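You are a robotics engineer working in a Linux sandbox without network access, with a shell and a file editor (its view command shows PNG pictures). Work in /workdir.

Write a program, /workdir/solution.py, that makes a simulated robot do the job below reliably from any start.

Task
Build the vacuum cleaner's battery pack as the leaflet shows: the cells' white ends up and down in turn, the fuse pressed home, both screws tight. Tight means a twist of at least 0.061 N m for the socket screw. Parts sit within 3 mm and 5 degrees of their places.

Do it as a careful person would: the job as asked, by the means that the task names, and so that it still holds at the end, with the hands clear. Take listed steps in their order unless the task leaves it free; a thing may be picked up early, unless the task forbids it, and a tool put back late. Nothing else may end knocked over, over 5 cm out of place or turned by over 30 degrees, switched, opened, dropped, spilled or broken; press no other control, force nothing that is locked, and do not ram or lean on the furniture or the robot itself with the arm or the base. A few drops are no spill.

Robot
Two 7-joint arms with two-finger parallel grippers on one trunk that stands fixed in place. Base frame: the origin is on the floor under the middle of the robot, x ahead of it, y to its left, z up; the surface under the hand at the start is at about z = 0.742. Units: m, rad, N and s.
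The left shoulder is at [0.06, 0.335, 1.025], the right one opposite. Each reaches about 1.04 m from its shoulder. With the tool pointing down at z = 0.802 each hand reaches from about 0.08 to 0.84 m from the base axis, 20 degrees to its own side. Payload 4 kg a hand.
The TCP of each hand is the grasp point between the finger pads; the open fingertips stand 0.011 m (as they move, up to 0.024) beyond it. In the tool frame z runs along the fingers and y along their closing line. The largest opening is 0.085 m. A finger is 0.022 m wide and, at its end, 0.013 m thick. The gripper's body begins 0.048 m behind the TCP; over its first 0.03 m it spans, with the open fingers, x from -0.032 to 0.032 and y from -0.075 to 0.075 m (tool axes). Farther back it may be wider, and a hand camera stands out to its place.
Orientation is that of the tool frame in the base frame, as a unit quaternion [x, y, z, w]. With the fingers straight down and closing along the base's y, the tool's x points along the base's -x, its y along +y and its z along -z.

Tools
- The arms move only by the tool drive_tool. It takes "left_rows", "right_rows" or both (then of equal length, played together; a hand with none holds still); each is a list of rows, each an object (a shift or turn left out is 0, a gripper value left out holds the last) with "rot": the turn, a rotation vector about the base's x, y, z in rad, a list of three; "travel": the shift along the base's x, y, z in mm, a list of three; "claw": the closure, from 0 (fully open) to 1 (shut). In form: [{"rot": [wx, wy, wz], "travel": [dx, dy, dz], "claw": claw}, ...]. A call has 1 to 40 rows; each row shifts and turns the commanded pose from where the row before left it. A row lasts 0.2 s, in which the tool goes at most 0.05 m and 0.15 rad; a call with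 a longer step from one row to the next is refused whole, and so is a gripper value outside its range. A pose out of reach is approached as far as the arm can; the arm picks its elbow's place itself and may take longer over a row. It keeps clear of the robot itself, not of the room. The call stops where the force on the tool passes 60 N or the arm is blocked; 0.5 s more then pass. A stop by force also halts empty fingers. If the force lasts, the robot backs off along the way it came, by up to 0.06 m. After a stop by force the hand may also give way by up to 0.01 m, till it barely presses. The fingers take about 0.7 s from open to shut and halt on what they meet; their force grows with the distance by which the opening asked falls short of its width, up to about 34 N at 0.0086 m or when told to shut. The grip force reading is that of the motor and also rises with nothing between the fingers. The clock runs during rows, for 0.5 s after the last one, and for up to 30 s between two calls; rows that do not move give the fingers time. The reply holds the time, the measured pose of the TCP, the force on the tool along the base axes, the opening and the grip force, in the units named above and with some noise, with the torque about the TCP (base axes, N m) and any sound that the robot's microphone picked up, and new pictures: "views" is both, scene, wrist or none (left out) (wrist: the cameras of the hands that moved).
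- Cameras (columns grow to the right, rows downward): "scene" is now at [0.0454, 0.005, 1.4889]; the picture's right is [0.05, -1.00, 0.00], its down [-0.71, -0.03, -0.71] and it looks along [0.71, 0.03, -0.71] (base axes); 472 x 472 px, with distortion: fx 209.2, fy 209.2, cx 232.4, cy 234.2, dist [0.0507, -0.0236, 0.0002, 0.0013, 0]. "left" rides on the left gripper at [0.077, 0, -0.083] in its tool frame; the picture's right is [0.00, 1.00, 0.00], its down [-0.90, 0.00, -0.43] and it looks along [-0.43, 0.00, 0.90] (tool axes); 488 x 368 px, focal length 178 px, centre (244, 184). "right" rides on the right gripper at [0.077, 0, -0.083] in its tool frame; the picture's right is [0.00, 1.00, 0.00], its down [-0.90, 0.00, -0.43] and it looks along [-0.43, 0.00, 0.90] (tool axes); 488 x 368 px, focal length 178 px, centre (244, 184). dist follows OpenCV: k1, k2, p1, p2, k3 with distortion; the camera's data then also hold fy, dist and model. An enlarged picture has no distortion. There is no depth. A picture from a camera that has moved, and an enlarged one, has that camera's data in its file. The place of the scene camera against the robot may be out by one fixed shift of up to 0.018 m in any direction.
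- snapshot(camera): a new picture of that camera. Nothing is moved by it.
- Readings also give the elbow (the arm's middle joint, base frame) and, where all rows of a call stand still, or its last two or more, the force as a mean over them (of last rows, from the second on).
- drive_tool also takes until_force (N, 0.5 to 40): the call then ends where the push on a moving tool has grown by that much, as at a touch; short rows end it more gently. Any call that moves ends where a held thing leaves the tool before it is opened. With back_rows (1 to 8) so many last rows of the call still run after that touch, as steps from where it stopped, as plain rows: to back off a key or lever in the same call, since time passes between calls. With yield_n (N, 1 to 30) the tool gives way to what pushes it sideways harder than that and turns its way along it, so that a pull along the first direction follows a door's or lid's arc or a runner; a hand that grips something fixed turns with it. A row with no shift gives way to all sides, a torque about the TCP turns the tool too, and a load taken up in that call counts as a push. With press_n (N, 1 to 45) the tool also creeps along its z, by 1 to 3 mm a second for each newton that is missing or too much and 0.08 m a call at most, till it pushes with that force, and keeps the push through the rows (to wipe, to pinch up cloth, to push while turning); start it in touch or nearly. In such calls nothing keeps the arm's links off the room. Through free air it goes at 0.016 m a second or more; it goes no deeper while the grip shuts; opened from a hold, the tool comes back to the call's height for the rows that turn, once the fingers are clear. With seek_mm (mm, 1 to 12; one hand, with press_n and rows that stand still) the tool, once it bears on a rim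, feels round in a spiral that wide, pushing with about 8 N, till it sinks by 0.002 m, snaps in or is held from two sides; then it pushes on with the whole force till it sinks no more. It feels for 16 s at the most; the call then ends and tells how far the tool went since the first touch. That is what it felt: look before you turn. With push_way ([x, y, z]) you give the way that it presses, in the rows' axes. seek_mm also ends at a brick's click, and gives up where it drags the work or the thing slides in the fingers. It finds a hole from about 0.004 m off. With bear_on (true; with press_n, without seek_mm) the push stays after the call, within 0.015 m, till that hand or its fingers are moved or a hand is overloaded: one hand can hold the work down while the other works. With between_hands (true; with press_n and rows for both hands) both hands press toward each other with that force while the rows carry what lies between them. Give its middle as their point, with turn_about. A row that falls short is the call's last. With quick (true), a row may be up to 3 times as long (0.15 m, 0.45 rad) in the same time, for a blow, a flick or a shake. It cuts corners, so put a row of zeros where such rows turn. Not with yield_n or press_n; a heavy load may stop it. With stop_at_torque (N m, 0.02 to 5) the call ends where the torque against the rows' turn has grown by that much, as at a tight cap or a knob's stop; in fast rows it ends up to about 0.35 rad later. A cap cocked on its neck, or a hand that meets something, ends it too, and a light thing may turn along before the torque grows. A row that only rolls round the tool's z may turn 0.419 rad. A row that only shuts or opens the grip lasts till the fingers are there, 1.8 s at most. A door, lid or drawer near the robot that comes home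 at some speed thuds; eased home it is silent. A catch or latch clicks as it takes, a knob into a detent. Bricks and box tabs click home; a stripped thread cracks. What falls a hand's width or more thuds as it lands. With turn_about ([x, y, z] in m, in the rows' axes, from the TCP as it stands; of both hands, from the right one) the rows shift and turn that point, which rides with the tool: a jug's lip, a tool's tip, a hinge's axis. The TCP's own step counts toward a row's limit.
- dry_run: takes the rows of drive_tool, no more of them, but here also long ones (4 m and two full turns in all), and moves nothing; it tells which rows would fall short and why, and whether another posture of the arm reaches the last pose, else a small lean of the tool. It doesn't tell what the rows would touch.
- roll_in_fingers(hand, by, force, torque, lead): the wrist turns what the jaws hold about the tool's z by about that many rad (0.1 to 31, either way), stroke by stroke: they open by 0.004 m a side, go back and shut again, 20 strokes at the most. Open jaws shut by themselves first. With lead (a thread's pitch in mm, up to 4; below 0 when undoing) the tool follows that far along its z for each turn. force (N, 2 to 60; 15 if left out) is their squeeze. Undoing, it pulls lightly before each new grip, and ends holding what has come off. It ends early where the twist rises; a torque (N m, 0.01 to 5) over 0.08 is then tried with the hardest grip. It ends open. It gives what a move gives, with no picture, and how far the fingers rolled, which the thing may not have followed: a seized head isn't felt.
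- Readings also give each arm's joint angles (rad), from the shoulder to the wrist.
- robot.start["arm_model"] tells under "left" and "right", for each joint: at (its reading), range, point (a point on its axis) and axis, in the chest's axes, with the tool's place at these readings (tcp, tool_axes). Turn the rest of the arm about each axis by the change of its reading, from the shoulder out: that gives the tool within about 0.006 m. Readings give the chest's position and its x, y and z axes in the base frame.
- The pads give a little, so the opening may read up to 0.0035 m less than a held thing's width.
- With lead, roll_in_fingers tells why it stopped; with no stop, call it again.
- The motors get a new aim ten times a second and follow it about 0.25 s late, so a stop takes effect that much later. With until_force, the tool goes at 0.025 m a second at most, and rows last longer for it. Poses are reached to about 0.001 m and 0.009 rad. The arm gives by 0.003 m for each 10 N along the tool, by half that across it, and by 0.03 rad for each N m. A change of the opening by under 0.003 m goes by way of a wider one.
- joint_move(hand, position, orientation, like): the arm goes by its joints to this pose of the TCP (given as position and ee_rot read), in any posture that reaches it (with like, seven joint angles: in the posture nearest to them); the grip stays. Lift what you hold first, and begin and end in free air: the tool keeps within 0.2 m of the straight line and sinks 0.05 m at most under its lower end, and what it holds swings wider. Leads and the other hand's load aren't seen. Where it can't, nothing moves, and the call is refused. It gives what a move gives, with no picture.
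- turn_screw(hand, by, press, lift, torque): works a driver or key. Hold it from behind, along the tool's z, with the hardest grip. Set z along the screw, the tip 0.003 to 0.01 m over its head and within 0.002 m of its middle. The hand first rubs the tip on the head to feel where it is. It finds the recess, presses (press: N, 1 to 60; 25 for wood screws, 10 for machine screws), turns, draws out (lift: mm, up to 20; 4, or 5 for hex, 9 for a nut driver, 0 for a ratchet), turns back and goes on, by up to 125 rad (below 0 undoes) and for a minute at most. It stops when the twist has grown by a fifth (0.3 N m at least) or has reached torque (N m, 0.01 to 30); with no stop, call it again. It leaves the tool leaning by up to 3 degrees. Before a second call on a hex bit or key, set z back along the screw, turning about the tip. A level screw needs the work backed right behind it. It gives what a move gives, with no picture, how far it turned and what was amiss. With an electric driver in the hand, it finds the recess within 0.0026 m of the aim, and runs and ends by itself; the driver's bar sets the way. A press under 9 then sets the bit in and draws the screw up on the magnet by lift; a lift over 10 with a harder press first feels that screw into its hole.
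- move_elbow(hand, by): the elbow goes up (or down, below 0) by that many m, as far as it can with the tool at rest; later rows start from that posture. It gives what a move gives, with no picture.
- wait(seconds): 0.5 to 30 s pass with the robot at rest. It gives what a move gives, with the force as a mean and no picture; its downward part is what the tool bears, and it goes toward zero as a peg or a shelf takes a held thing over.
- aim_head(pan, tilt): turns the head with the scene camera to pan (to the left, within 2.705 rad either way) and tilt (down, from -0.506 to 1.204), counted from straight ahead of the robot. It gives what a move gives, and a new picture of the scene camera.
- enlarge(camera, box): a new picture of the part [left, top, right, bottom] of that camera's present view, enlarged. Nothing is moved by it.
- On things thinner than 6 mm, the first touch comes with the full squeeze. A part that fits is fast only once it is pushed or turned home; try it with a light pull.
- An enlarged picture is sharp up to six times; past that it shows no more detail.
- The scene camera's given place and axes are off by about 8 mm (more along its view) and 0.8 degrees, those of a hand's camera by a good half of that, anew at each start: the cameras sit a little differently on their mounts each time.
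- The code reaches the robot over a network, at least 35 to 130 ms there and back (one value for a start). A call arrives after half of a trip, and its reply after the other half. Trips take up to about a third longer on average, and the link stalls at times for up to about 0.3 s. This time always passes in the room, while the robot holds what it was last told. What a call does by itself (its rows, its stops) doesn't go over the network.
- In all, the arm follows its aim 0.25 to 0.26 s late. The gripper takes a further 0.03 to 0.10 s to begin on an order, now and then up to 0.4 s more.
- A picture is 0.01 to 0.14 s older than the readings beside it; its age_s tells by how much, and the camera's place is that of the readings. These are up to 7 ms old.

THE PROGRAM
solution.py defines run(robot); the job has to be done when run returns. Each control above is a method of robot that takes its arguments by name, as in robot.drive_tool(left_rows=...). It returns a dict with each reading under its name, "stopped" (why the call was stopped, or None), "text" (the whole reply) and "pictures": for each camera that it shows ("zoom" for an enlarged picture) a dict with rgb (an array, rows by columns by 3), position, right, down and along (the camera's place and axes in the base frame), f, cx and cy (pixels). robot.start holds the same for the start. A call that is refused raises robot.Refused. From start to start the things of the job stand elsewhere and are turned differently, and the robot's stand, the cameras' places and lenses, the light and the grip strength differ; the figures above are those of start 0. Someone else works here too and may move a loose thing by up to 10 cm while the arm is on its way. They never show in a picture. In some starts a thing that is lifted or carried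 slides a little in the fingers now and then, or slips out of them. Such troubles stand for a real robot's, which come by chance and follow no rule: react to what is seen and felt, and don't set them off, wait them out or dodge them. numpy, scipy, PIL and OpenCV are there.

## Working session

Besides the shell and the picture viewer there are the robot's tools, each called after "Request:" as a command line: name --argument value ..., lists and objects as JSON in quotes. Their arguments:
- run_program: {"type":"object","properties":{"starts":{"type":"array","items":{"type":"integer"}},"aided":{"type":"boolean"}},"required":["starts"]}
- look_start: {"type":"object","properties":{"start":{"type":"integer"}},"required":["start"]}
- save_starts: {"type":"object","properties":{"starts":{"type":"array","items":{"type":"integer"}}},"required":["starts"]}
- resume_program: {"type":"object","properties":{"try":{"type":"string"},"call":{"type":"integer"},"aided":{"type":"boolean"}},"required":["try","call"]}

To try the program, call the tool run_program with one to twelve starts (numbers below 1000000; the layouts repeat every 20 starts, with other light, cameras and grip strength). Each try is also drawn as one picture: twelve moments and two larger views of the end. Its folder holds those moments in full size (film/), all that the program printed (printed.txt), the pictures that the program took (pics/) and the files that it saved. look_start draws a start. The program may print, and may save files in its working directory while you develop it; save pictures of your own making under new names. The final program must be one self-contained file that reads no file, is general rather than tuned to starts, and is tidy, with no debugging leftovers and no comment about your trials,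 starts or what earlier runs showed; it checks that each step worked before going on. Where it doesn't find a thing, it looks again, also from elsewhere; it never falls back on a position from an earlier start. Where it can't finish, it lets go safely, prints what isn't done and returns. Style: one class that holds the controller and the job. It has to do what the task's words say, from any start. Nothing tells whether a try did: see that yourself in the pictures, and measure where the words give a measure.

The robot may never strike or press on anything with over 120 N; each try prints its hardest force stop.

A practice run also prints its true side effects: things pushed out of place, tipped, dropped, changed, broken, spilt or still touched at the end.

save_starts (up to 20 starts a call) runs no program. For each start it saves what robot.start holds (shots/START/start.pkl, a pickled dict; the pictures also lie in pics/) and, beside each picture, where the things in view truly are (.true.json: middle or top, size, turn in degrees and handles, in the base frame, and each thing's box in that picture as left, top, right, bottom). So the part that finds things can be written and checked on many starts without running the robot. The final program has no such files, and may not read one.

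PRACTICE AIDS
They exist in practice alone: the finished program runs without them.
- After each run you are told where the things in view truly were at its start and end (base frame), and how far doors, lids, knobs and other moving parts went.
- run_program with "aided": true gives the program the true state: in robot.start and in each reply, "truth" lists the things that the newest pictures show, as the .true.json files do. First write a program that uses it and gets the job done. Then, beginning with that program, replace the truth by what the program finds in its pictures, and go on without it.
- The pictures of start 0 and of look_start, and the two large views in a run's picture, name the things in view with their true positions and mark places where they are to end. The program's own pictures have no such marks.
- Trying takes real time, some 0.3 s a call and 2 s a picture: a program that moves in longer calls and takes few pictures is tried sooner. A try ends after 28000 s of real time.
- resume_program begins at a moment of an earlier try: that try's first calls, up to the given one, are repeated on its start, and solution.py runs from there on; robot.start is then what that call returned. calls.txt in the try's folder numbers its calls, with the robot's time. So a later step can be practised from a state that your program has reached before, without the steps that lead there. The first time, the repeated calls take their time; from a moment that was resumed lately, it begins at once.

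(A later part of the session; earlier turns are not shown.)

```bash
cd /workdir && cat tools/build.sh && wc -l src/*.py tools/*.py && cat src/a_head.py src/b_parts.py
```

```text
#!/bin/bash
# build.sh 'opts' -> dev build; build.sh final -> plain
cd /workdir
if [ "$1" = final ]; then cat src/*.py > solution.py; else (cat src/*.py; echo; echo "OPTS='''$1 '''"; cat tools/z_dev.py) > solution.py; fi
python -m pyflakes solution.py 2>/dev/null; python -c "import ast;ast.parse(open('solution.py').read())"
  186 src/a_head.py
  122 src/b_parts.py
  162 src/c_motion.py
  315 src/d_vision.py
  107 src/e_plan.py
  159 src/f_handle.py
  114 src/g_job.py
   35 tools/base.py
   75 tools/cal0.py
   59 tools/dev.py
   49 tools/dims.py
   38 tools/meas.py
   24 tools/mock.py
   15 tools/mont.py
    8 tools/show.py
   69 tools/z_dev.py
 1537 total
"""Builds the vacuum cleaner's battery pack with two arms.

Lengths are in mm and heights count from the work mat. Poses are 4 x 4 matrices.
A part's own frame has x along its length and z up, with the origin under its middle.
"""
import itertools
import math
from types import SimpleNamespace

import cv2
import numpy as np
from numpy.linalg import inv, norm
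from scipy.spatial.transform import Rotation

PI = math.pi
HANDS = ('left', 'right')
OTHER = {'left': 'right', 'right': 'left'}
SIDE = {'left': 1, 'right': -1}
Setback = RuntimeError


def shift(x=0.0, y=0.0, z=0.0):
    pose = np.eye(4)
    pose[:3, 3] = x, y, z
    return pose


def turn(x=0.0, y=0.0, z=0.0):
    pose = np.eye(4)
    pose[:3, :3] = Rotation.from_rotvec([x, y, z]).as_matrix()
    return pose


def carry(pose, points):
    """The points, given in the frame of the pose, in the frame that the pose is given in."""
    return np.asarray(points, float) @ pose[:3, :3].T + pose[:3, 3]


def step_between(start, goal):
    """The shift and the rotation vector that lead from one pose to another."""
    return goal[:3, 3] - start[:3, 3], Rotation.from_matrix(goal[:3, :3] @ start[:3, :3].T).as_rotvec()


def turned_in_place(pose, rotation):
    return shift(*pose[:3, 3]) @ turn(*rotation) @ shift(*-pose[:3, 3]) @ pose


def wrap(angle):
    return (angle + PI) % (2 * PI) - PI


def unit(vectors):
    return vectors / (norm(vectors, axis=-1, keepdims=True) + 1e-12)


def swing(source, target):
    """The shortest rotation vector that turns one direction into another."""
    axis = np.cross(source, target)
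    return unit(axis) * math.atan2(norm(axis), np.dot(source, target))


def penalty(value, easy, limit):
    """A cost that is nothing up to the easy value, grows towards the limit and is endless past it."""
    share = (value - easy) / (limit - easy)
    return math.inf if share > 1 else 5 * max(share, 0) ** 2


def ways(count):
    """That many turns about z, evenly spread."""
    return [turn(z=2 * PI * index / count) for index in range(count)]


def kind(name):
    return name.rstrip(' 123456')


def tip_length(opening):
    """How far the fingertips stand beyond the TCP."""
    return 24 - (opening / 2 - 5) ** 2 / 108


def solid(paint, size, low, high, at=(0, 0), top=None, top_at=None, radius=0.0, facets=3):
    """An upright convex body: a box of a size (length, width) or a round one of a diameter.

    Its top may have another size and middle. It keeps its face planes, and points along its edges
    with their directions and the normals of the two faces that meet there.
    """
    rings = []
    for measure, middle, height in ((size, at, low), (top or size, top_at or at, high)):
        round_body = np.isscalar(measure)
        half = np.broadcast_to(measure, 2) / 2
        corner = half[0] if round_body else radius
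        count = 2 * facets if round_body else facets if radius else 1
        angles = (np.arange(4 * count) + 0.5) * PI / 2 / count
        ways = np.stack([np.cos(angles), np.sin(angles)], 1)
        ring = middle + np.sign(ways) * (half - corner) + ways * corner / math.cos(PI / 4 / count)
        rings.append(np.column_stack([ring, np.full(len(ring), height)]))
    bottom, crown = rings
    walls = unit(np.cross(np.roll(bottom, -1, 0) - bottom, crown - bottom))
    up = np.tile([0.0, 0.0, 1.0], (len(walls), 1))
    starts = np.vstack([bottom, crown, bottom])
    runs = np.vstack([np.roll(bottom, -1, 0), np.roll(crown, -1, 0), crown]) - starts
    faces = np.stack([np.vstack([walls] * 3), np.vstack([-up, up, np.roll(walls, 1, 0)])], 1)
    lengths = norm(runs, axis=1)
    counts = np.round(lengths / (0.4 + 0.012 * max(np.max(size), high - low))).astype(int)
    counts[:2 * len(walls)] = np.maximum(counts[:2 * len(walls)], 1)
    edge = np.repeat(np.arange(len(runs)), counts)
    share = np.concatenate([(np.arange(n) + 0.5) / n for n in counts if n])
    return SimpleNamespace(
        paint=paint, corners=np.vstack(rings), normals=np.vstack([walls, [[0, 0, -1], [0, 0, 1]]]),
        offsets=np.r_[(walls * bottom).sum(1), -low, high],
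        points=starts[edge] + share[:, None] * runs[edge], directions=unit(runs)[edge], faces=faces[edge])


def mark(paint, size, height, at=(0, 0), **shape):
    """A flat patch, or the mouth of a hole, that shows on a level face."""
    return solid(paint, size, height - 0.03, height + 0.03, at, **shape)


def placed(solids, pose):
    turned = pose[:3, :3].T
    return [SimpleNamespace(paint=body.paint, corners=carry(pose, body.corners), normals=body.normals @ turned,
                            offsets=body.offsets + body.normals @ turned @ pose[:3, 3], points=carry(pose, body.points),
                            directions=body.directions @ turned, faces=body.faces @ turned) for body in solids]


def corners(solids):
    return np.vstack([body.corners for body in solids])


def gap(solids, points):
    """How far each point lies outside of the solids; below zero where it is inside."""
    return np.min([(points @ body.normals.T - body.offsets).max(1) for body in solids], axis=0)


def cloud(solids):
    """Points that are spread over the faces of the solids."""
    points = [corners(solids)]
    for body in solids:
        low, high = body.corners.min(0), body.corners.max(0)
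        pitch = max(high - low) / 8
        steps = [np.linspace(start, end, int((end - start) / pitch) + 2) for start, end in zip(low, high)]
        grid = np.stack(np.meshgrid(*steps), -1).reshape(-1, 3)
        points.append(grid[np.abs(gap([body], grid) + pitch / 2) < pitch / 2 + 0.01])
    return np.vstack(points)


def gripper(opening):
    """The solids of a hand, in its tool frame."""
    tip, pad = tip_length(opening), opening / 2
    solids = [solid('dark', (128, 90), -260, -135, (26, 0), radius=25), solid('dark', (30, 26), -115, -81, (83, 0)),
              solid('dark', (92, 76), -200, -83, (-8, 0), radius=20), solid('dark', (64, 84), -100, -48)]
    for side in (-1, 1):
        solids += [solid('dark', (22, 13), tip - 37, tip, (0, side * (pad + 6.5))),
                   solid('dark', (39, 50), -48, tip - 37, (0, side * 50), top=(27, 25), top_at=(0, side * (pad + 12.5))),
                   solid('dark', (39, 50), -95, -48, (0, side * 50))]
    return solids


def cast(solids, origins, directions):
    """For each ray, the index of the first solid that it meets (-1 if none) and how far along."""
    first, reach = np.full(len(directions), -1), np.full(len(directions), np.inf)
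    for index, body in enumerate(solids):
        rate = directions @ body.normals.T + 1e-12
        along = (body.offsets - origins @ body.normals.T) / rate
        enter = np.where(rate < 0, along, -np.inf).max(1)
        hit = (enter < np.where(rate > 0, along, np.inf).min(1)) & (enter < reach) & (enter > 0)
        first[hit], reach[hit] = index, enter[hit]
    return first, reach


def sample(image, pixels):
    """The image at these pixels (an array with two leading axes); zero outside of it."""
    pixels = pixels.astype(np.float32)
    return cv2.remap(image, pixels[..., 0], pixels[..., 1], cv2.INTER_LINEAR)


DOWN = turn(y=PI)
CAMERA_MOUNT = shift(77, 0, -83.3) @ turn(y=-0.4444) @ turn(z=PI / 2)
FOCAL_LENGTH = 178.5
PICTURE_SIZE = np.array([488, 368])
CLEAR_OF_FINGERS = [101, 0, 387, 215]
FULL_OPENING = 85.2
UPPER_ARM, FOREARM, WRIST_LENGTH = 421, 314, 310
GRID_PITCH = 50
STAGE = 60

POCKETS = [-52.5, -31.5, -10.5, 10.5, 31.5, 52.5]
POSTS = [-75, 75]
PEGS = [-46, 36]
FUSE_SLOT = -14
CELLS = [f'cell {number}' for number in (1, 3, 5, 2, 4, 6)]
SCREWS = ['screw 1', 'screw 2']
CORNERS = list(itertools.product((-1, 1), repeat=2))

SHAPES = {
    'base': [solid('dark', (170.4, 39.8), 0, 9.8, radius=4), solid('orange', (13, 18), 2, 9, (-91.5, 0))]
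    + [body for x in POSTS for body in (
        solid('dark', 11.2, 9.8, 96.7, (x, 0)), solid('dark', (8, 3), 9.8, 82, (x * 1.053, 0)),
        solid('dark', (3, 34), 9.8, 82, (x, 0)), solid('dark', (3, 34), 82, 96, (x, 0), top=(3, 19)))]
    + [mark('light', (6, 1.8), 9.8, (x, -16.6)) for x in POCKETS]
    + [mark('light', (1.8, 6), 9.8, (x, -16.6)) for x in POCKETS[::2]],
    'jig': [solid('yellow', (36.5, 13.3), 0, 7, (80.25 * x, 27.35 * y)) for x, y in CORNERS]
    + [solid('yellow', (12.8, 24), 0, 7, (92.1 * x, 22 * y)) for x, y in CORNERS],
    'lower carrier': [solid('dark', (130, 24.9), 0, 13, radius=3)],
    'upper carrier': [solid('light', (130, 24.7), 0, 10.3, radius=3), mark('red', (7.2, 23.8), 10.3, (-60.2, 0))]
    + [solid('metal', 3, 10.3, 17, (x, 0)) for x in PEGS],
    'board': [solid('green', (111.4, 23.7), 0, 1.6), solid('light', (11.7, 19.8), 1.6, 9.6, (49.2, 0)),
              solid('dark', (23.6, 11.4), 1.6, 8.6, (FUSE_SLOT, 0))]
    + [mark('mat', 4.2, z, (x, 0)) for x in PEGS for z in (0, 1.6)],
    'cell': [solid('blue', 17.7, 0, 50.3), solid('light', 17.7, 50.3, 65)],
    'fuse': [solid('yellow', (18.5, 4.8), 6, 17.7)] + [solid('metal', (5, 0.8), 0, 6, (x, 0)) for x in (-4.5, 4.5)],
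    'hood': [solid('red', (170, 39.8), 0, 86.5, radius=4.8), solid('red', (170, 39.8), 86.5, 89, top=(167, 37), radius=4.8)]
    + [mark('metal', 5.2, 89, (x, 0)) for x in POSTS],
    'screw': [solid('metal', 8.4, 16, 21), solid('metal', 4.8, 0, 16), mark('light', 7.3, 21), mark('metal', 4.4, 21.05)],
    'driver': [solid('dark', 23, 84.5, 125, facets=1), solid('orange', 19.2, 66, 84.5, top=23, facets=1),
               solid('orange', 23, 125, 138, facets=1), solid('orange', 23, 138, 145, top=15, facets=1),
               solid('metal', 5.2, 10, 66), solid('metal', 4.2, 0, 10)],
    'stand': [solid('dark', 58, 0, 8), solid('dark', 20, 8, 46)],
}

# The ways in which each thing may rest on the mat.
RESTING = {
    'base': [shift()], 'lower carrier': [shift()], 'upper carrier': [shift()], 'hood': [shift()],
    'board': [shift(), shift(z=13), shift(z=9.2) @ turn(x=PI)],
    'cell': [shift(-32.5, 0, 13) @ turn(y=PI / 2)],
    'fuse': [shift(0, 9, 2.5) @ turn(x=PI / 2)],
    'screw': [shift()],
    'driver': [shift(z=8)], 'stand': [shift()], 'jig': [shift()],
}

# Each colour: paint, log red/green, log blue/green, log brightness against the mat, spread of hue and of brightness.
COLOURS = [
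    ('mat', -0.19, 0.15, -0.1, 0.035, 0.5), ('mat', -0.13, 0.10, 0.25, 0.03, 0.25),
    ('dark', 0.0, 0.03, -0.9, 0.05, 0.5), ('light', 0.0, -0.03, 0.55, 0.05, 0.3),
    ('light', -0.05, 0.03, 0.85, 0.08, 0.15),
    ('green', -0.69, -0.41, -0.2, 0.15, 0.5), ('green', -0.3, -0.2, 0.2, 0.07, 0.4),
    ('blue', -0.6, 0.55, -0.2, 0.15, 0.5), ('tan', 0.17, -0.28, 0.2, 0.06, 0.4),
    ('yellow', 0.18, -1.05, 0.25, 0.17, 0.4), ('yellow', 0.1, -0.6, 0.6, 0.1, 0.3),
    ('red', 0.93, 0.01, -0.7, 0.16, 0.5), ('red', 0.4, 0.0, 0.0, 0.1, 0.5), ('orange', 0.52, -0.73, 0.0, 0.14, 0.5)]
PAINTS = sorted({colour[0] for colour in COLOURS})
MAP_PITCH = 2
WORK_AREA = np.array([[-170, -470], [370, 450]])
SYMMETRY = {'lower carrier': 2, 'hood': 2, 'fuse': 2, 'driver': 8, 'jig': 2, 'stand': 24, 'cell': 24, 'screw': 24}
PLACINGS = {'lower carrier': 2, 'hood': 2, 'fuse': 2, 'cell': 2, 'screw': 12}
BULKY = ['hood', 'board', 'upper carrier']
NUDGES = [(0, 0), (0, 0), (1.2, 0), (-1.2, 0), (0, 1.2), (0, -1.2), (0, 0)]
LEVEL = [10, 10, 0.05, 0.001, 0.001, 0.3]
TILTED = [10, 10, 8, 0.2, 0.2, 0.3]
IN_FINGERS = [3, 0.3, 6, 0.02, 0.1, 0.02]
IN_PACK = [2, 2, 0.3, 0.005, 0.005, 0.03]
GOOD_FIT = 0.58

# For each part: how far above its seat it first meets it, the force that it goes in with, how wide it may feel
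# for its way in, and the point on which it is pressed home, with the force for that.
FITTING = {
    'lower carrier': (6, 6, 3, (0, 0, 13), 10),
    'cell': (11, 5, 3, None, 0),
    'upper carrier': (7, 5, 0, (-5, 0, 10.3), 10),
    'board': (7, 4, 0, (FUSE_SLOT, 0, 8.6), 6),
    'fuse': (7, 14, 0, (0, 0, 17.7), 20),
    'hood': (88, 8, 3, (0, 0, 89), 12),
    'screw': (8, 3, 3, None, 0),
    'driver': (38, 5, 3, None, 0),
}


def grasps(shape, frame, tips, width, opening, offsets=(0,), tilts=(0, -10, 10, -20, 20), skews=(0,), around=1, cost=0):
    """Ways to hold a part, each with the tool's pose in the part's frame and a cost for a poor hold.

    The frame gives the tool's axes, and the fingertips reach to the point tips. The tool may move from there along
    its x, tilt about its closing line and stand at several angles around the part's z. It may also come in askew,
    to keep clear of something beside the part, which then squares up between the pads.
    """
    pad = np.mgrid[-10.5:11, 0:1, -36.5:0].reshape(3, -1).T + [0, width / 2 - 0.9, 0]
    solids = gripper(opening) + gripper(width)[4:]
    points, back, found = cloud(solids), shift(z=-tip_length(width)), []
    for way, offset, tilt, skew, flip in itertools.product(
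            ways(2 * around)[:around], offsets, np.radians(tilts), np.radians(skews), ways(2)):
        end = way @ shift(*tips) @ frame @ shift(offset, 0, -11 * abs(math.sin(tilt))) @ turn(y=tilt) @ flip
        area = (gap(SHAPES[shape], carry(end, pad)) < 0).sum() + 1e-3
        found.append(SimpleNamespace(
            pose=end @ back, entry=end @ turn(x=skew) @ back, width=width, opening=opening, solids=solids, points=points,
            cost=cost + 100 / area + abs(offset) / 12 + 8 * abs(tilt) + 50 * abs(skew)))
    return found


ALONG = (0, -15, 15, -30, 30, -45, 45)
SIDEWAYS = turn(y=PI / 2)
GRASPS = {
    'lower carrier': grasps('lower carrier', DOWN, (0, 0, 7), 24.9, 38, ALONG)
    + grasps('lower carrier', DOWN, (0, 0, 7), 24.9, 36, ALONG, (0,), (-10, 10)),
    'upper carrier': grasps('upper carrier', DOWN, (0, 0, 1.5), 24.7, 38, ALONG)
    + grasps('upper carrier', DOWN, (0, 0, 4), 24.7, 32, ALONG, (0,), (-7, 7)),
    'board': grasps('board', DOWN, (FUSE_SLOT, 0, 2.6), 11.4, 22)
    + grasps('board', DOWN, (FUSE_SLOT, 0, 3.5), 11.4, 20, tilts=(0,), skews=(-7, 7))
    + grasps('board', shift(), (25, 0, 5.6), 23.7, 34, (0, -8, 8)),
    'cell': grasps('cell', SIDEWAYS, (3, 0, 32.5), 17.7, 21.5, (-11, 11), (0, -10, 10))
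    + grasps('cell', DOWN, (0, 0, 43), 17.7, 32, tilts=(0,)) + grasps('cell', shift(), (0, 0, 22), 17.7, 32, tilts=(0,)),
    'fuse': grasps('fuse', turn(z=-PI / 2) @ SIDEWAYS, (0, -1.7, 0), 18.5, 28, (0, -6, -12, -18), (0, -5, 5, -10, 10, -20, 20))
    + grasps('fuse', turn(x=PI / 2), (0, -1.8, 8.85), 17.7, 27, tilts=(0,), cost=3)
    + grasps('fuse', DOWN, (0, 0, 12), 4.8, 16, tilts=(0,)),
    'hood': grasps('hood', DOWN, (0, 0, 62), 39.8, 56, (0, -20, 20, -40, 40), skews=(0, -7, 7)),
    'screw': grasps('screw', DOWN, (0, 0, 10), 8.4, 19, around=6),
    'driver': grasps('driver', DOWN, (0, 0, 90), 23, 42, tilts=(0,), around=4)
    + grasps('driver', DOWN, (0, 0, 103), 23, 42, tilts=(0,), around=4, cost=1)
    + grasps('driver', SIDEWAYS, (8, 0, 80), 23, 42, tilts=(20, 30), around=4, cost=5),
}
```

```bash
cd /workdir && cat src/c_motion.py src/d_vision.py
```

```text
class BatteryPackJob:
    """Controls the robot through the whole job."""

    def __init__(self, robot):
        self.robot = robot
        self.readings = dict(robot.start)
        self.origin = np.array([0.0, 0.0, 742.0])
        self.mounts = {hand: CAMERA_MOUNT for hand in HANDS}
        self.reading_errors = {hand: [] for hand in HANDS}
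        self.hues = {hand: np.zeros((160, 160)) for hand in HANDS}
        self.places = {}
        self.fitted = set()
        self.load = None
        self.failures = {}

    # ---- moving the arms ----

    def send(self, control, **arguments):
        reply = getattr(self.robot, control)(**arguments)
        self.readings.update(reply)
        stop = reply['stopped'] or ''
        if any(words in stop for words in ('left the tool', 'passed its limit', 'was blocked')):
            raise Setback(stop)
        return reply

    def pose(self, hand):
        error = np.median(self.reading_errors[hand] or [np.zeros(3)], axis=0)
        pose = shift(*np.array(self.readings[hand + '_position']) * 1000 - error - self.origin)
        pose[:3, :3] = Rotation.from_quat(self.readings[hand + '_ee_rot']).as_matrix()
        return pose

    def opening(self, hand):
        return self.readings[hand + '_width'] * 1000

    def shoulder(self, hand):
        return np.array([60, 335 * SIDE[hand], 1025]) - self.origin

    def bearing(self, hand, point):
        """The direction in which a point lies from a shoulder."""
        x, y = np.asarray(point)[:2] - self.shoulder(hand)[:2]
        return math.atan2(y, x)

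    def stretch(self, hand, pose):
        return norm(carry(pose, [0, 0, -WRIST_LENGTH]) - self.shoulder(hand))

    @staticmethod
    def lean_and_yaw(pose):
        lean = swing([0, 0, -1], pose[:3, 2])
        upright = turn(*-lean) @ pose
        return lean, math.atan2(-upright[1, 0], -upright[0, 0])

    def wrist_angles(self, hand, pose):
        """How far the wrist is bent, and rolled from the middle of its range, at a pose with the elbow up."""
        way = carry(pose, [0, 0, -WRIST_LENGTH]) - self.shoulder(hand)
        reach = norm(way)
        drop = math.acos(np.clip((FOREARM ** 2 + reach ** 2 - UPPER_ARM ** 2) / (2 * FOREARM * reach), -1, 1))
        x, y, z = (math.cos(drop) * way / reach + math.sin(drop) * unit(way * way[2] - [0, 0, reach ** 2])) @ pose[:3, :3]
        return math.acos(z), math.atan2(y, x)

    def strain(self, hand, pose):
        """A cost for a pose near the limits of an arm."""
        stretch, (bend, twist) = self.stretch(hand, pose), self.wrist_angles(hand, pose)
        return (penalty(stretch, 690, 727) + penalty(stretch, 300, 258) + penalty(abs(twist), 2.3, 2.85)
                + penalty(bend, 0.4, 0.1) + penalty(bend, 1.8, 2.05))

    def hand_at(self, hand, point, twist=0.0):
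        return shift(*point) @ turn(z=self.bearing(hand, point) + PI + twist) @ DOWN

    def within_reach(self, hand, pose):
        """The pose, leaned about the TCP as far as the arm needs to get there."""
        bearing = self.bearing(hand, pose[:3, 3])
        outward = np.array([math.sin(bearing), -math.cos(bearing), 0]) * 0.02
        for _ in range(30):
            stretch = self.stretch(hand, pose)
            if 265 < stretch < 722:
                break
            pose = turned_in_place(pose, outward if stretch > 500 else -outward)
        return pose

    def drive(self, paths, step=45, opening=None, **options):
        """Leads the hands through their lists of poses; gives the reason for a stop."""
        rows = {hand: [] for hand in paths}
        for hand, path in paths.items():
            for start, goal in zip([self.pose(hand)] + path, path):
                travel, rotation = step_between(start, goal)
                count = math.ceil(max(norm(travel) / step, norm(rotation) / 0.145, 1e-6))
                rows[hand] += [{'travel': (travel / count).tolist(), 'rot': (rotation / count).tolist()}] * count
            if opening is not None:
                rows[hand][0] = dict(rows[hand][0], claw=max(0.0, 1 - opening / FULL_OPENING))
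        length = max(map(len, rows.values()))
        for first in range(0, length, 40):
            part = {hand + '_rows': (rows[hand] + [{}] * length)[first:min(first + 40, length)] for hand in rows}
            stop = self.send('drive_tool', **part, **options)['stopped']
            if stop:
                return stop
        return None

    def move(self, hand, *path, **options):
        return self.drive({hand: list(path)}, **options)

    def settle(self, hand, goal, tolerance=0.4):
        """Takes out what the friction in the joints has left of the way to the goal."""
        for _ in range(4):
            pose = self.pose(hand)
            travel, rotation = step_between(pose, goal)
            if norm(travel) < tolerance and norm(rotation) < tolerance / 50:
                return
            self.move(hand, shift(*travel * 0.8) @ turned_in_place(pose, rotation * 0.8))
        if norm(step_between(self.pose(hand), goal)[0]) > 4:
            raise Setback(f'the {hand} hand does not get to its place')

    def set_opening(self, hand, opening):
        self.send('drive_tool', **{hand + '_rows': [{'claw': max(0.0, 1 - opening / FULL_OPENING)}]})

    def raised(self, hand, pose):
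        """The pose, lifted till the hand and its load pass over all that stands on the mat."""
        solids = gripper(FULL_OPENING) + gripper(0)
        if self.load and self.load.hand == hand:
            solids += placed(SHAPES[kind(self.load.name)], self.load.pose)
        tallest = 110 if self.load and self.load.name == 'driver' else 153
        return shift(z=max(0, tallest + 25 - carry(pose, corners(solids))[:, 2].min())) @ pose

    def route(self, hand, goal):
        """Poses that lead up, across and to above the goal, with the wrist within its range."""
        start = self.pose(hand)
        (lean, yaw), (goal_lean, goal_yaw) = self.lean_and_yaw(start), self.lean_and_yaw(goal)
        sweep = self.wrist_angles(hand, goal)[1] + SIDE[hand] * self.readings[hand + '_joint angles'][6]
        sweep += self.bearing(hand, goal[:3, 3]) - self.bearing(hand, start[:3, 3])
        sweep += wrap(goal_yaw - yaw - sweep)
        way = goal[:3, 3] - start[:3, 3]
        path = []
        for share in np.linspace(0, 1, 2 + int(max(abs(sweep) / 0.58, norm(way) / 180))):
            pose = shift(*start[:3, 3] + share * way) @ turn(*lean + share * (goal_lean - lean)) @ turn(z=yaw + share * sweep)
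            path.append(self.within_reach(hand, self.raised(hand, pose @ DOWN)))
        return path

    def travel(self, hand, goal, **options):
        self.move(hand, *self.route(hand, goal), goal, **options)

    def feel(self, hand, goal, force=8, step=5):
        """Moves slowly towards the goal; tells whether the tool met something on the way."""
        return bool(self.move(hand, goal, step=step, until_force=force))

    def stand_by(self, hand, work=None):
        """Takes a hand to its own side, clear of where the other will work, and has it watch the base."""
        x, y = self.places['base'][:2, 3]
        room = 245 if work is None else max(245, SIDE[hand] * (work[1] - y) + 260)
        goal = shift(x - STAGE / 2, y + SIDE[hand] * room, 290) @ turn(z=-SIDE[hand] * PI / 2) @ DOWN @ turn(y=-0.75)
        travel, rotation = step_between(self.pose(hand), goal)
        if SIDE[hand] * travel[1] > 15 or work is None and norm(travel) + 100 * norm(rotation) > 30:
            self.travel(hand, goal)

    def untangle(self, hand):
        """Brings an arm that stands in an unusual posture into the one that the routes count on."""
        usual = np.array([0.0, 0.3, 0.0, 1.5, 0.0, 1.3, 0.0])
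        if np.abs(self.readings[hand + '_joint angles'] - usual)[:6].max() > 1.7:
            pose = self.hand_at(hand, [400, 335 * SIDE[hand], 380])
            self.move(hand, shift(*pose[:3, 3] - self.pose(hand)[:3, 3]) @ self.pose(hand))
            self.send('joint_move', hand=hand, position=((pose[:3, 3] + self.origin) / 1000).tolist(),
                      orientation=Rotation.from_matrix(pose[:3, :3]).as_quat().tolist(), like=usual.tolist())

    # ---- seeing ----

    def develop(self, hand, picture):
        """A view: the picture with its camera, and for each paint how likely each pixel shows it."""
        frame = shift(*picture['position'] * 1000 - self.origin)
        axes = np.column_stack([picture[axis] for axis in ('right', 'down', 'along')])
        frame[:3, :3] = Rotation.from_matrix(axes).as_matrix()
        image = picture['rgb'].astype(np.float32) + 6
        red, green, blue = cv2.split(np.log(cv2.GaussianBlur(image, (0, 0), 0.9)))
        hue = np.stack([red - green, blue - green], -1)
        bluish = hue[(green > 4) & (hue[..., 1] > hue[..., 0] + 0.04)]
        self.hues[hand] += np.histogram2d(*bluish.T, 160, [[-0.4, 0.4]] * 2)[0]
        commonest = cv2.GaussianBlur(self.hues[hand], (0, 0), 2).argmax()
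        hue -= (np.array(divmod(commonest, 160)) + 0.5) / 200 - 0.4
        green -= np.median(np.r_[green[norm(hue, axis=-1) < 0.04], np.full(3000, 4.7)])
        paints = {paint: 0 for paint in PAINTS}
        for paint, *tint, light, spread, light_spread in COLOURS:
            off = ((hue + COLOURS[0][1:3] - tint) ** 2).sum(-1) / spread ** 2 + ((green - light) / light_spread) ** 2
            paints[paint] += ((1 + off / 8) ** -5.5 / spread ** 2 / light_spread).astype(np.float32)
        paints['light'] += 1e4 * (image.min(-1) > 240)
        total = sum(paints.values()) + 1e-3
        paints = {paint: share / total for paint, share in paints.items()}
        usual = cv2.medianBlur(picture['rgb'][..., 1].copy(), 21) + 6.0
        paints['metal'] = np.clip(np.abs(np.log(image[..., 1] / usual)) * 4 - 0.6, 1 - paints['mat'], 1).astype(np.float32)
        hands = placed(gripper(self.opening(hand))[3:], self.pose(hand))
        hands += placed(gripper(self.opening(OTHER[hand])), self.pose(OTHER[hand]))
        return SimpleNamespace(hand=hand, tool=frame @ inv(CAMERA_MOUNT), hands=hands, image=image, paints=paints,
                               focus=picture['f'], centre=np.array([picture['cx'], picture['cy']]) - 0.5)

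    def look(self, hands, points=None):
        """A view from each of the hands at rest, enlarged to the points or else to all that the fingers leave free."""
        self.send('wait', seconds=0.5)
        views = []
        for hand in hands:
            box = CLEAR_OF_FINGERS
            if points is not None:
                seen = carry(inv(self.pose(hand) @ self.mounts[hand]), points)
                pixels = PICTURE_SIZE / 2 + FOCAL_LENGTH * seen[:, :2] / np.maximum(seen[:, 2:], 30)
                low, high = (np.clip(end, 0, PICTURE_SIZE) for end in (pixels.min(0), pixels.max(0)))
                half = PICTURE_SIZE / 2 * np.clip(((high - low + 24) / PICTURE_SIZE).max(), 1 / 6, 0.7)
                middle = np.clip((low + high) / 2, half, PICTURE_SIZE - half)
                box = np.rint(np.r_[middle - half, middle + half]).astype(int).tolist()
            views.append(self.develop(hand, self.send('enlarge', camera=hand, box=box)['pictures']['zoom']))
            reading = np.array(self.readings[hand + '_position']) * 1000 - self.origin
            self.reading_errors[hand].append(reading - views[-1].tool[:3, 3])
        return views

    def camera(self, view):
        return view.tool @ self.mounts[view.hand]

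    def project(self, view, points):
        seen = carry(inv(self.camera(view)), points)
        return view.centre + view.focus * seen[..., :2] / np.maximum(seen[..., 2:], 1)

    def rays(self, view, pixels):
        ways = np.column_stack([(pixels - view.centre) / view.focus, np.ones(len(pixels))])
        return unit(ways @ self.camera(view)[:3, :3].T)

    def calibrate(self, views):
        """Finds how the cameras sit on the hands, from the grid that is printed on the mat; tells whether all views agree."""
        lines = []
        for view in views:
            red = view.image[..., 0]
            ridge = cv2.GaussianBlur(red, (0, 0), 0.7) / cv2.GaussianBlur(red, (0, 0), 2) - 1
            plain = cv2.erode(cv2.blur(view.paints['mat'], (7, 7)), np.ones((7, 7))) > 0.6
            rows, columns = np.nonzero(plain & (ridge > 0.02))
            lines.append((np.column_stack([columns, rows]), np.sqrt(np.minimum(ridge[rows, columns], 0.08) - 0.02)))

        def on_mat(guess):
            for hand, change in zip(HANDS, guess[3:].reshape(2, 6)):
                self.mounts[hand] = CAMERA_MOUNT @ shift(*change[:3]) @ turn(*change[3:] / 300)
            spots = []
            for view, (pixels, _) in zip(views, lines):
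                eye, rays = self.camera(view)[:3, 3], self.rays(view, pixels)
                spots.append(eye - rays * eye[2] / rays[:, 2:] - self.places['base'][:3, 3])
            return carry(turn(z=guess[2] / 300), np.vstack(spots))[:, :2] - guess[:2]

        def misses(guess):
            return (on_mat(guess) + GRID_PITCH / 2) % GRID_PITCH - GRID_PITCH / 2

        guess = np.zeros(15)
        strength = np.concatenate([weights for _, weights in lines])
        guess[:2] = np.angle(strength @ np.exp(2j * PI * on_mat(guess) / GRID_PITCH)) * GRID_PITCH / 2 / PI
        for width in np.geomspace(9, 1, 16):
            off = misses(guess)
            slopes = np.stack([(wrap((misses(guess + step) - off) * 2 * PI / GRID_PITCH)).ravel()
                               for step in np.eye(15) * 0.01], 1) * GRID_PITCH / 2 / PI / 0.01
            weights = (strength[:, None] ** 2 * np.exp(-0.5 * (off / width) ** 2)).ravel()
            guess -= 1.5 * np.linalg.solve(slopes.T * weights @ slopes + np.eye(15) * 0.01, slopes.T * weights @ off.ravel())
        return np.mean(np.abs(misses(guess)).min(1) < 1.5) > 0.6

    def in_line(self, view, solids, others):
        """Those of the other solids that show close to the solids in a view."""
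        pixels = self.project(view, corners(solids))
        low, high = pixels.min(0) - 25, pixels.max(0) + 25
        spreads = [self.project(view, body.corners) for body in others]
        return [body for body, spread in zip(others, spreads) if (spread.max(0) > low).all() and (spread.min(0) < high).all()]

    def outline(self, view, solids, others):
        """The points where the solids should stand out in a view, with the way out and the paints on both sides."""
        eye = self.camera(view)[:3, 3]
        points, directions, faces = (np.concatenate([getattr(body, field) for body in solids])
                                     for field in ('points', 'directions', 'faces'))
        owners = np.repeat(np.arange(len(solids)), [len(body.points) for body in solids])
        facing = np.einsum('nfk,nk->nf', faces, eye - points) > 0
        pixels = self.project(view, points)
        keep = (facing[:, 0] != facing[:, 1]) & ((pixels > 4) & (pixels < PICTURE_SIZE - 5)).all(1)
        points, owners = points[keep], owners[keep]
        outward = unit(np.cross(directions[keep], points - eye))
        outward *= np.sign((outward * faces[keep].sum(1)).sum(1, keepdims=True))
        scene = solids + others
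        inner, _ = cast(scene, eye, unit(points - 0.3 * outward - eye))
        outer, reach = cast(scene, eye, unit(points + 1.0 * outward - eye))
        paints = np.array([body.paint for body in scene] + ['mat'])
        keep = (inner == owners) & (reach > norm(points - eye, axis=1) - 4) & (paints[inner] != paints[outer])
        return points[keep], outward[keep], paints[inner][keep], paints[outer][keep]

    def edges(self, view, points, outward, inner, outer, span):
        """How far out from each outline point the edge lies, how clearly it shows, and whether it can show at all."""
        pixel = norm(points - self.camera(view)[:3, 3], axis=1, keepdims=True) / view.focus
        pace = np.maximum(span / 12, 0.7 * pixel)
        offsets = np.arange(-16, 17) * pace
        pixels = self.project(view, points[:, None] + offsets[..., None] * outward[:, None])
        colours = sample(view.image, pixels)
        change = norm(colours[:, 5:-3] - colours[:, 3:-5], axis=-1) / np.sqrt(colours[:, 4:-4].sum(-1) + 50)
        evidence = np.where((inner == 'metal') | (outer == 'metal'), 0.5, 0.15)[:, None]
        showing = np.ones(len(points))
        for paint in set(PAINTS) & {*inner, *outer}:
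            share = sample(view.paints[paint], pixels)
            sense = (inner == paint) * 1.0 - (outer == paint)
            evidence = evidence + np.maximum(sense[:, None] * (share[:, :-8] - share[:, 8:]), 0)
            showing -= 0.85 * (inner == paint) * share[:, [12, 20]].min(1)
        strength = change / (change + 2) * evidence * (colours[:, 8:, 0] * colours[:, :-8, 0] > 0)
        peaks = (change[:, 1:-1] >= change[:, :-2]) & (change[:, 1:-1] > change[:, 2:])
        rated = strength[:, 1:-1] * peaks * np.exp(-0.5 * (offsets[:, 5:-5] / np.maximum(span, 3 * pixel)) ** 2 * 3)
        rows, best = np.arange(len(points)), rated.argmax(1)
        before, at, after = (change[rows, best + k] for k in range(3))
        fine = np.clip((before - after) / (2 * (before - 2 * at + after) - 1e-6), -0.5, 0.5)
        clarity = np.minimum(strength[rows, best + 1] * peaks[rows, best] / 0.4, 1)
        return offsets[rows, best + 5] + fine * pace[:, 0], clarity, showing, pixel[:, 0]

    def fit(self, shape, pose, views, others, slack, pivot=None, span=8.0):
        """Moves a shape until its outline lies on the edges in the views; gives its pose and the share that fits.

        The slack tells how far it may plausibly shift along and turn about the axes of the pivot.
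        """
        if pivot is None:
            pivot = shift(*carry(pose, SHAPES[shape][0].corners.mean(0)))
        change, fitted = np.zeros(6), pose
        scenes = [(view, self.in_line(view, placed(SHAPES[shape], pose), others + view.hands)) for view in views]
        for width in np.r_[np.geomspace(span, 0.8, 6), 0.8]:
            solids = placed(SHAPES[shape], fitted)
            outlines = [(view, self.outline(view, solids, scene)) for view, scene in scenes]
            found = [(*line[:3], *self.edges(view, *line, width)) for view, line in outlines if len(line[0])]
            if not found:
                return pose, 0.0
            points, outward, paints, offsets, clarity, showing, pixel = map(np.concatenate, zip(*found))
            levers = np.hstack([outward @ pivot[:3, :3], np.cross(points - pivot[:3, 3], outward) @ pivot[:3, :3]])
            step, prior, noise = np.zeros(6), np.array(slack, float) ** -2, 0.2 * width + 0.4 * pixel
            for _ in range(5):
                weights = clarity / (1 + ((offsets - levers @ step) / noise / 2) ** 2) ** 2 / noise ** 2 / 6
                step = np.linalg.solve(levers.T * weights @ levers + np.diag(prior), levers.T * weights @ offsets - prior * change)
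            change += step
            fitted = pivot @ shift(*change[:3]) @ turn(*change[3:]) @ inv(pivot) @ pose
        agreed = showing * clarity * (np.abs(offsets - levers @ step) < 0.4 + 0.8 * pixel)
        overall = agreed.sum() / (showing.sum() + 5)
        groups = [paints == paint for paint in set(paints)] + list((outward @ fitted[:3, :3]).T ** 4)
        return fitted, (overall + min((agreed @ group + 4 * overall) / (showing @ group + 4) for group in groups)) / 2

    def surroundings(self, *but):
        """The solids of all things whose places are known."""
        return [body for name, pose in self.places.items() if name not in but
                for body in placed(SHAPES[kind(name)], pose)]

    def masks(self, views, solids):
        """For each view, an image that is 0 where the solids show and 1 elsewhere."""
        masks = [np.ones(view.image.shape[:2], np.float32) for view in views]
        for (view, mask), body in itertools.product(zip(views, masks), solids):
            corners = self.project(view, body.corners).clip(-5000, 5000)
            cv2.fillConvexPoly(mask, cv2.convexHull(corners.round().astype(np.int32)), 0)
        return masks

    def from_above(self, view, image, area, height):
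        """An image of a view as a map of an area (its two corners) at a height."""
        frame = inv(self.camera(view)) @ shift(*area[0], height)
        lens = np.array([[view.focus, 0, view.centre[0]], [0, view.focus, view.centre[1]], [0, 0, 1]])
        return cv2.warpPerspective(image, lens @ frame[:3, [1, 0, 3]] * [MAP_PITCH, MAP_PITCH, 1],
                                   np.rint((area[1] - area[0])[::-1] / MAP_PITCH).astype(int),
                                   flags=cv2.WARP_INVERSE_MAP | cv2.INTER_LINEAR)

    def chart(self, views, masks, paint, area, height):
        """Two maps: how much the views agree on a paint at a height, and how well they see each place."""
        total = sum(self.from_above(view, np.dstack([view.paints[paint] * mask, mask]), area, height)
                    for view, mask in zip(views, masks))
        return total[..., 0] / (total[..., 1] + 0.15), total[..., 1] / (total[..., 1] + 0.15)

    def candidates(self, shape, views, masks, area):
        """The likeliest poses of a shape with their scores, by the paints that it would show from above."""
        found = []
        for rest in RESTING[shape]:
            solids = placed(SHAPES[shape], rest)
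            half = int(max(norm(body.corners[:, :2], axis=1).max() for body in solids) / MAP_PITCH) + 6
            spots = np.mgrid[-half:half + 1, -half:half + 1, 100:101].reshape(3, -1).T * MAP_PITCH
            first, depth = (result.reshape(2 * half + 1, -1)
                            for result in cast(solids, spots, np.tile([0, 0, -1], (len(spots), 1))))
            paints = np.array([body.paint for body in solids] + ['mat'])[first]
            paints[(first >= 0) & (solids[0].paint == 'metal')] = 'metal'
            shares = {paint: np.sqrt(np.mean(paints == paint)) for paint in set(paints.flat) - {'mat'}}
            charts = {paint: self.chart(views, masks, paint, area, np.mean(100 * MAP_PITCH - depth[paints == paint]))
                      for paint in shares}
            agreed, seen = charts[max(shares, key=shares.get)]
            body = (first >= 0).astype(np.float32)
            ring = cv2.dilate(body, np.ones((9, 9))) - cv2.dilate(body, np.ones((3, 3)))

            def mean_under(chart, stamp, yaw):
                stamp = cv2.warpAffine(stamp.astype(np.float32), cv2.getRotationMatrix2D((half, half), yaw, 1), stamp.shape)
                return cv2.filter2D(chart, -1, stamp / stamp.sum(), borderType=cv2.BORDER_CONSTANT)

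            yaws = np.arange(0, 360 / (SYMMETRY.get(shape, 1) if abs(rest[2, 2]) > 0.9 else 1), min(15, 220 / half))
            scores = np.array([sum(share * mean_under(charts[paint][0] ** 2, paints == paint, yaw) for paint, share in shares.items())
                               * mean_under(seen - agreed, ring, yaw) ** 2 / (mean_under(seen, body, yaw) + 0.2) for yaw in yaws])
            for _ in range(4):
                turned, *spot = np.unravel_index(scores.argmax(), scores.shape)
                pose = shift(*area[0] + np.array(spot) * MAP_PITCH) @ turn(z=math.radians(yaws[turned])) @ rest
                found.append((scores.max() / sum(shares.values()), pose))
                rows, columns = (slice(max(index - half // 2, 0), index + half // 2 + 1) for index in spot)
                scores[np.cos(np.radians(yaws - yaws[turned])) > 0, rows, columns] = 0
        return sorted(found, key=lambda entry: -entry[0])

    def find(self, name, views, area, slacks=(LEVEL,), hints=()):
        """Searches an area in the views for a thing; gives its likely poses with their quality, the best first."""
        shape, others = kind(name), self.surroundings(name)
        candidates = self.candidates(shape, views, self.masks(views, others), area)[:5]
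        top = candidates[0][0] + 1e-6
        results = []
        for score, pose in [entry for entry in candidates if entry[0] > top / 2] + [(top, hint) for hint in hints]:
            for index, slack in enumerate(slacks):
                pose, quality = self.fit(shape, pose, views, others, slack)
                results.append((quality * (score / top) ** 0.3 - 0.06 * index, quality, pose))
        return [(pose, quality) for _, quality, pose in sorted(results, key=lambda entry: -entry[0])]

    def overview(self, middle, twists):
        """Views from both hands, which turn above the two halves of the work area."""
        views = []
        for twist in twists:
            spots = {hand: self.hand_at(hand, np.r_[middle + [0, 205 * SIDE[hand]], 250], twist * SIDE[hand]) for hand in HANDS}
            self.drive({hand: self.route(hand, spot @ turn(y=-0.26)) for hand, spot in spots.items()})
            views += self.look(HANDS)
        return views

    def close_views(self, name, pose):
        """Two views from different sides of the place where a thing is thought to be."""
        body = carry(pose, corners(SHAPES[kind(name)]))
        middle = np.r_[body.mean(0)[:2], 190 + 0.8 * body[:, 2].max()]
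        hand = 'left' if middle[1] > self.places['base'][1, 3] - 30 else 'right'
        self.stand_by(OTHER[hand], middle)
        views = []
        for side in (-45, 45):
            self.travel(hand, self.within_reach(hand, self.hand_at(hand, middle) @ shift(-35, side)))
            views += self.look([hand])
        return views

    def recognise(self, name, views, pose):
        """Notes the place of a thing if close views show it near a pose; tells whether they do."""
        area = pose[:2, 3] + [[-170, -170], [170, 170]]
        pose, quality = self.find(name, views, area, (LEVEL, TILTED), [pose])[0]
        if quality > GOOD_FIT:
            self.places[name] = pose
        return quality > GOOD_FIT

    def locate(self, name):
        """Looks for a thing where it was last, and then all over the work area."""
        if self.recognise(name, self.close_views(name, self.places[name]), self.places[name]):
            return
        for ahead, twists in ((50, (2.25, 0.75, -0.75, -2.25)), (0, (-1.5, 0, 1.5, 2.7))):
            views = self.overview(self.places['base'][:2, 3] + [ahead, 0], twists)
            for pose, _ in self.find(name, views, self.area)[:3]:
                if self.recognise(name, self.close_views(name, pose), pose):
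                    return
        raise Setback(f'the {name} is nowhere to be seen')

    def find_base(self):
        """Finds the base in its jig and calibrates the cameras; gives views of all around it."""
        for middle in ((450, 50), (400, -100), (400, 200)):
            views = self.overview(np.array(middle), [2.25])
            area = middle + np.array([[-220, -300], [220, 300]])
            self.places = {'base': self.candidates('jig', views, self.masks(views, []), area)[0][1]}
            views = self.overview(self.places['base'][:2, 3] + [50, 0], (2.25, 0.75, -0.75, -2.25))
            if self.calibrate(views):
                jig, quality = self.fit('jig', self.places['base'], views, self.surroundings(), LEVEL, span=12)
                self.places['jig'] = jig
                self.places['base'] = max((self.fit('base', jig @ way, views, self.surroundings('base'), IN_PACK, span=2)
                                           for way in ways(2)), key=lambda result: result[1])[0]
                if quality > 0.5:
                    return views
        raise Setback('the base is nowhere to be seen')

    def survey(self):
        """Finds the base, the loose parts and the fixtures around them."""
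        for hand in HANDS:
            self.untangle(hand)
        views = self.find_base()
        self.area = WORK_AREA + self.places['base'][:2, 3]
        self.places['stand'] = self.find('stand', views, self.area)[0][0]
        self.places['driver'] = self.places['stand'] @ RESTING['driver'][0]
        for name in ('hood', 'board'):
            self.places[name] = self.find(name, views, self.area)[0][0]
            views += self.close_views(name, self.places[name])
            if not self.recognise(name, views[-2:], self.places[name]):
                self.locate(name)
        for name in ['upper carrier', 'lower carrier', *CELLS, 'fuse', *SCREWS]:
            self.places[name] = self.find(name, views, self.area)[0][0]
        self.places.update(zip(CELLS, sorted((self.places[name] for name in CELLS), key=lambda pose: -pose[1, 3])))
        self.chart_clutter(views)
```

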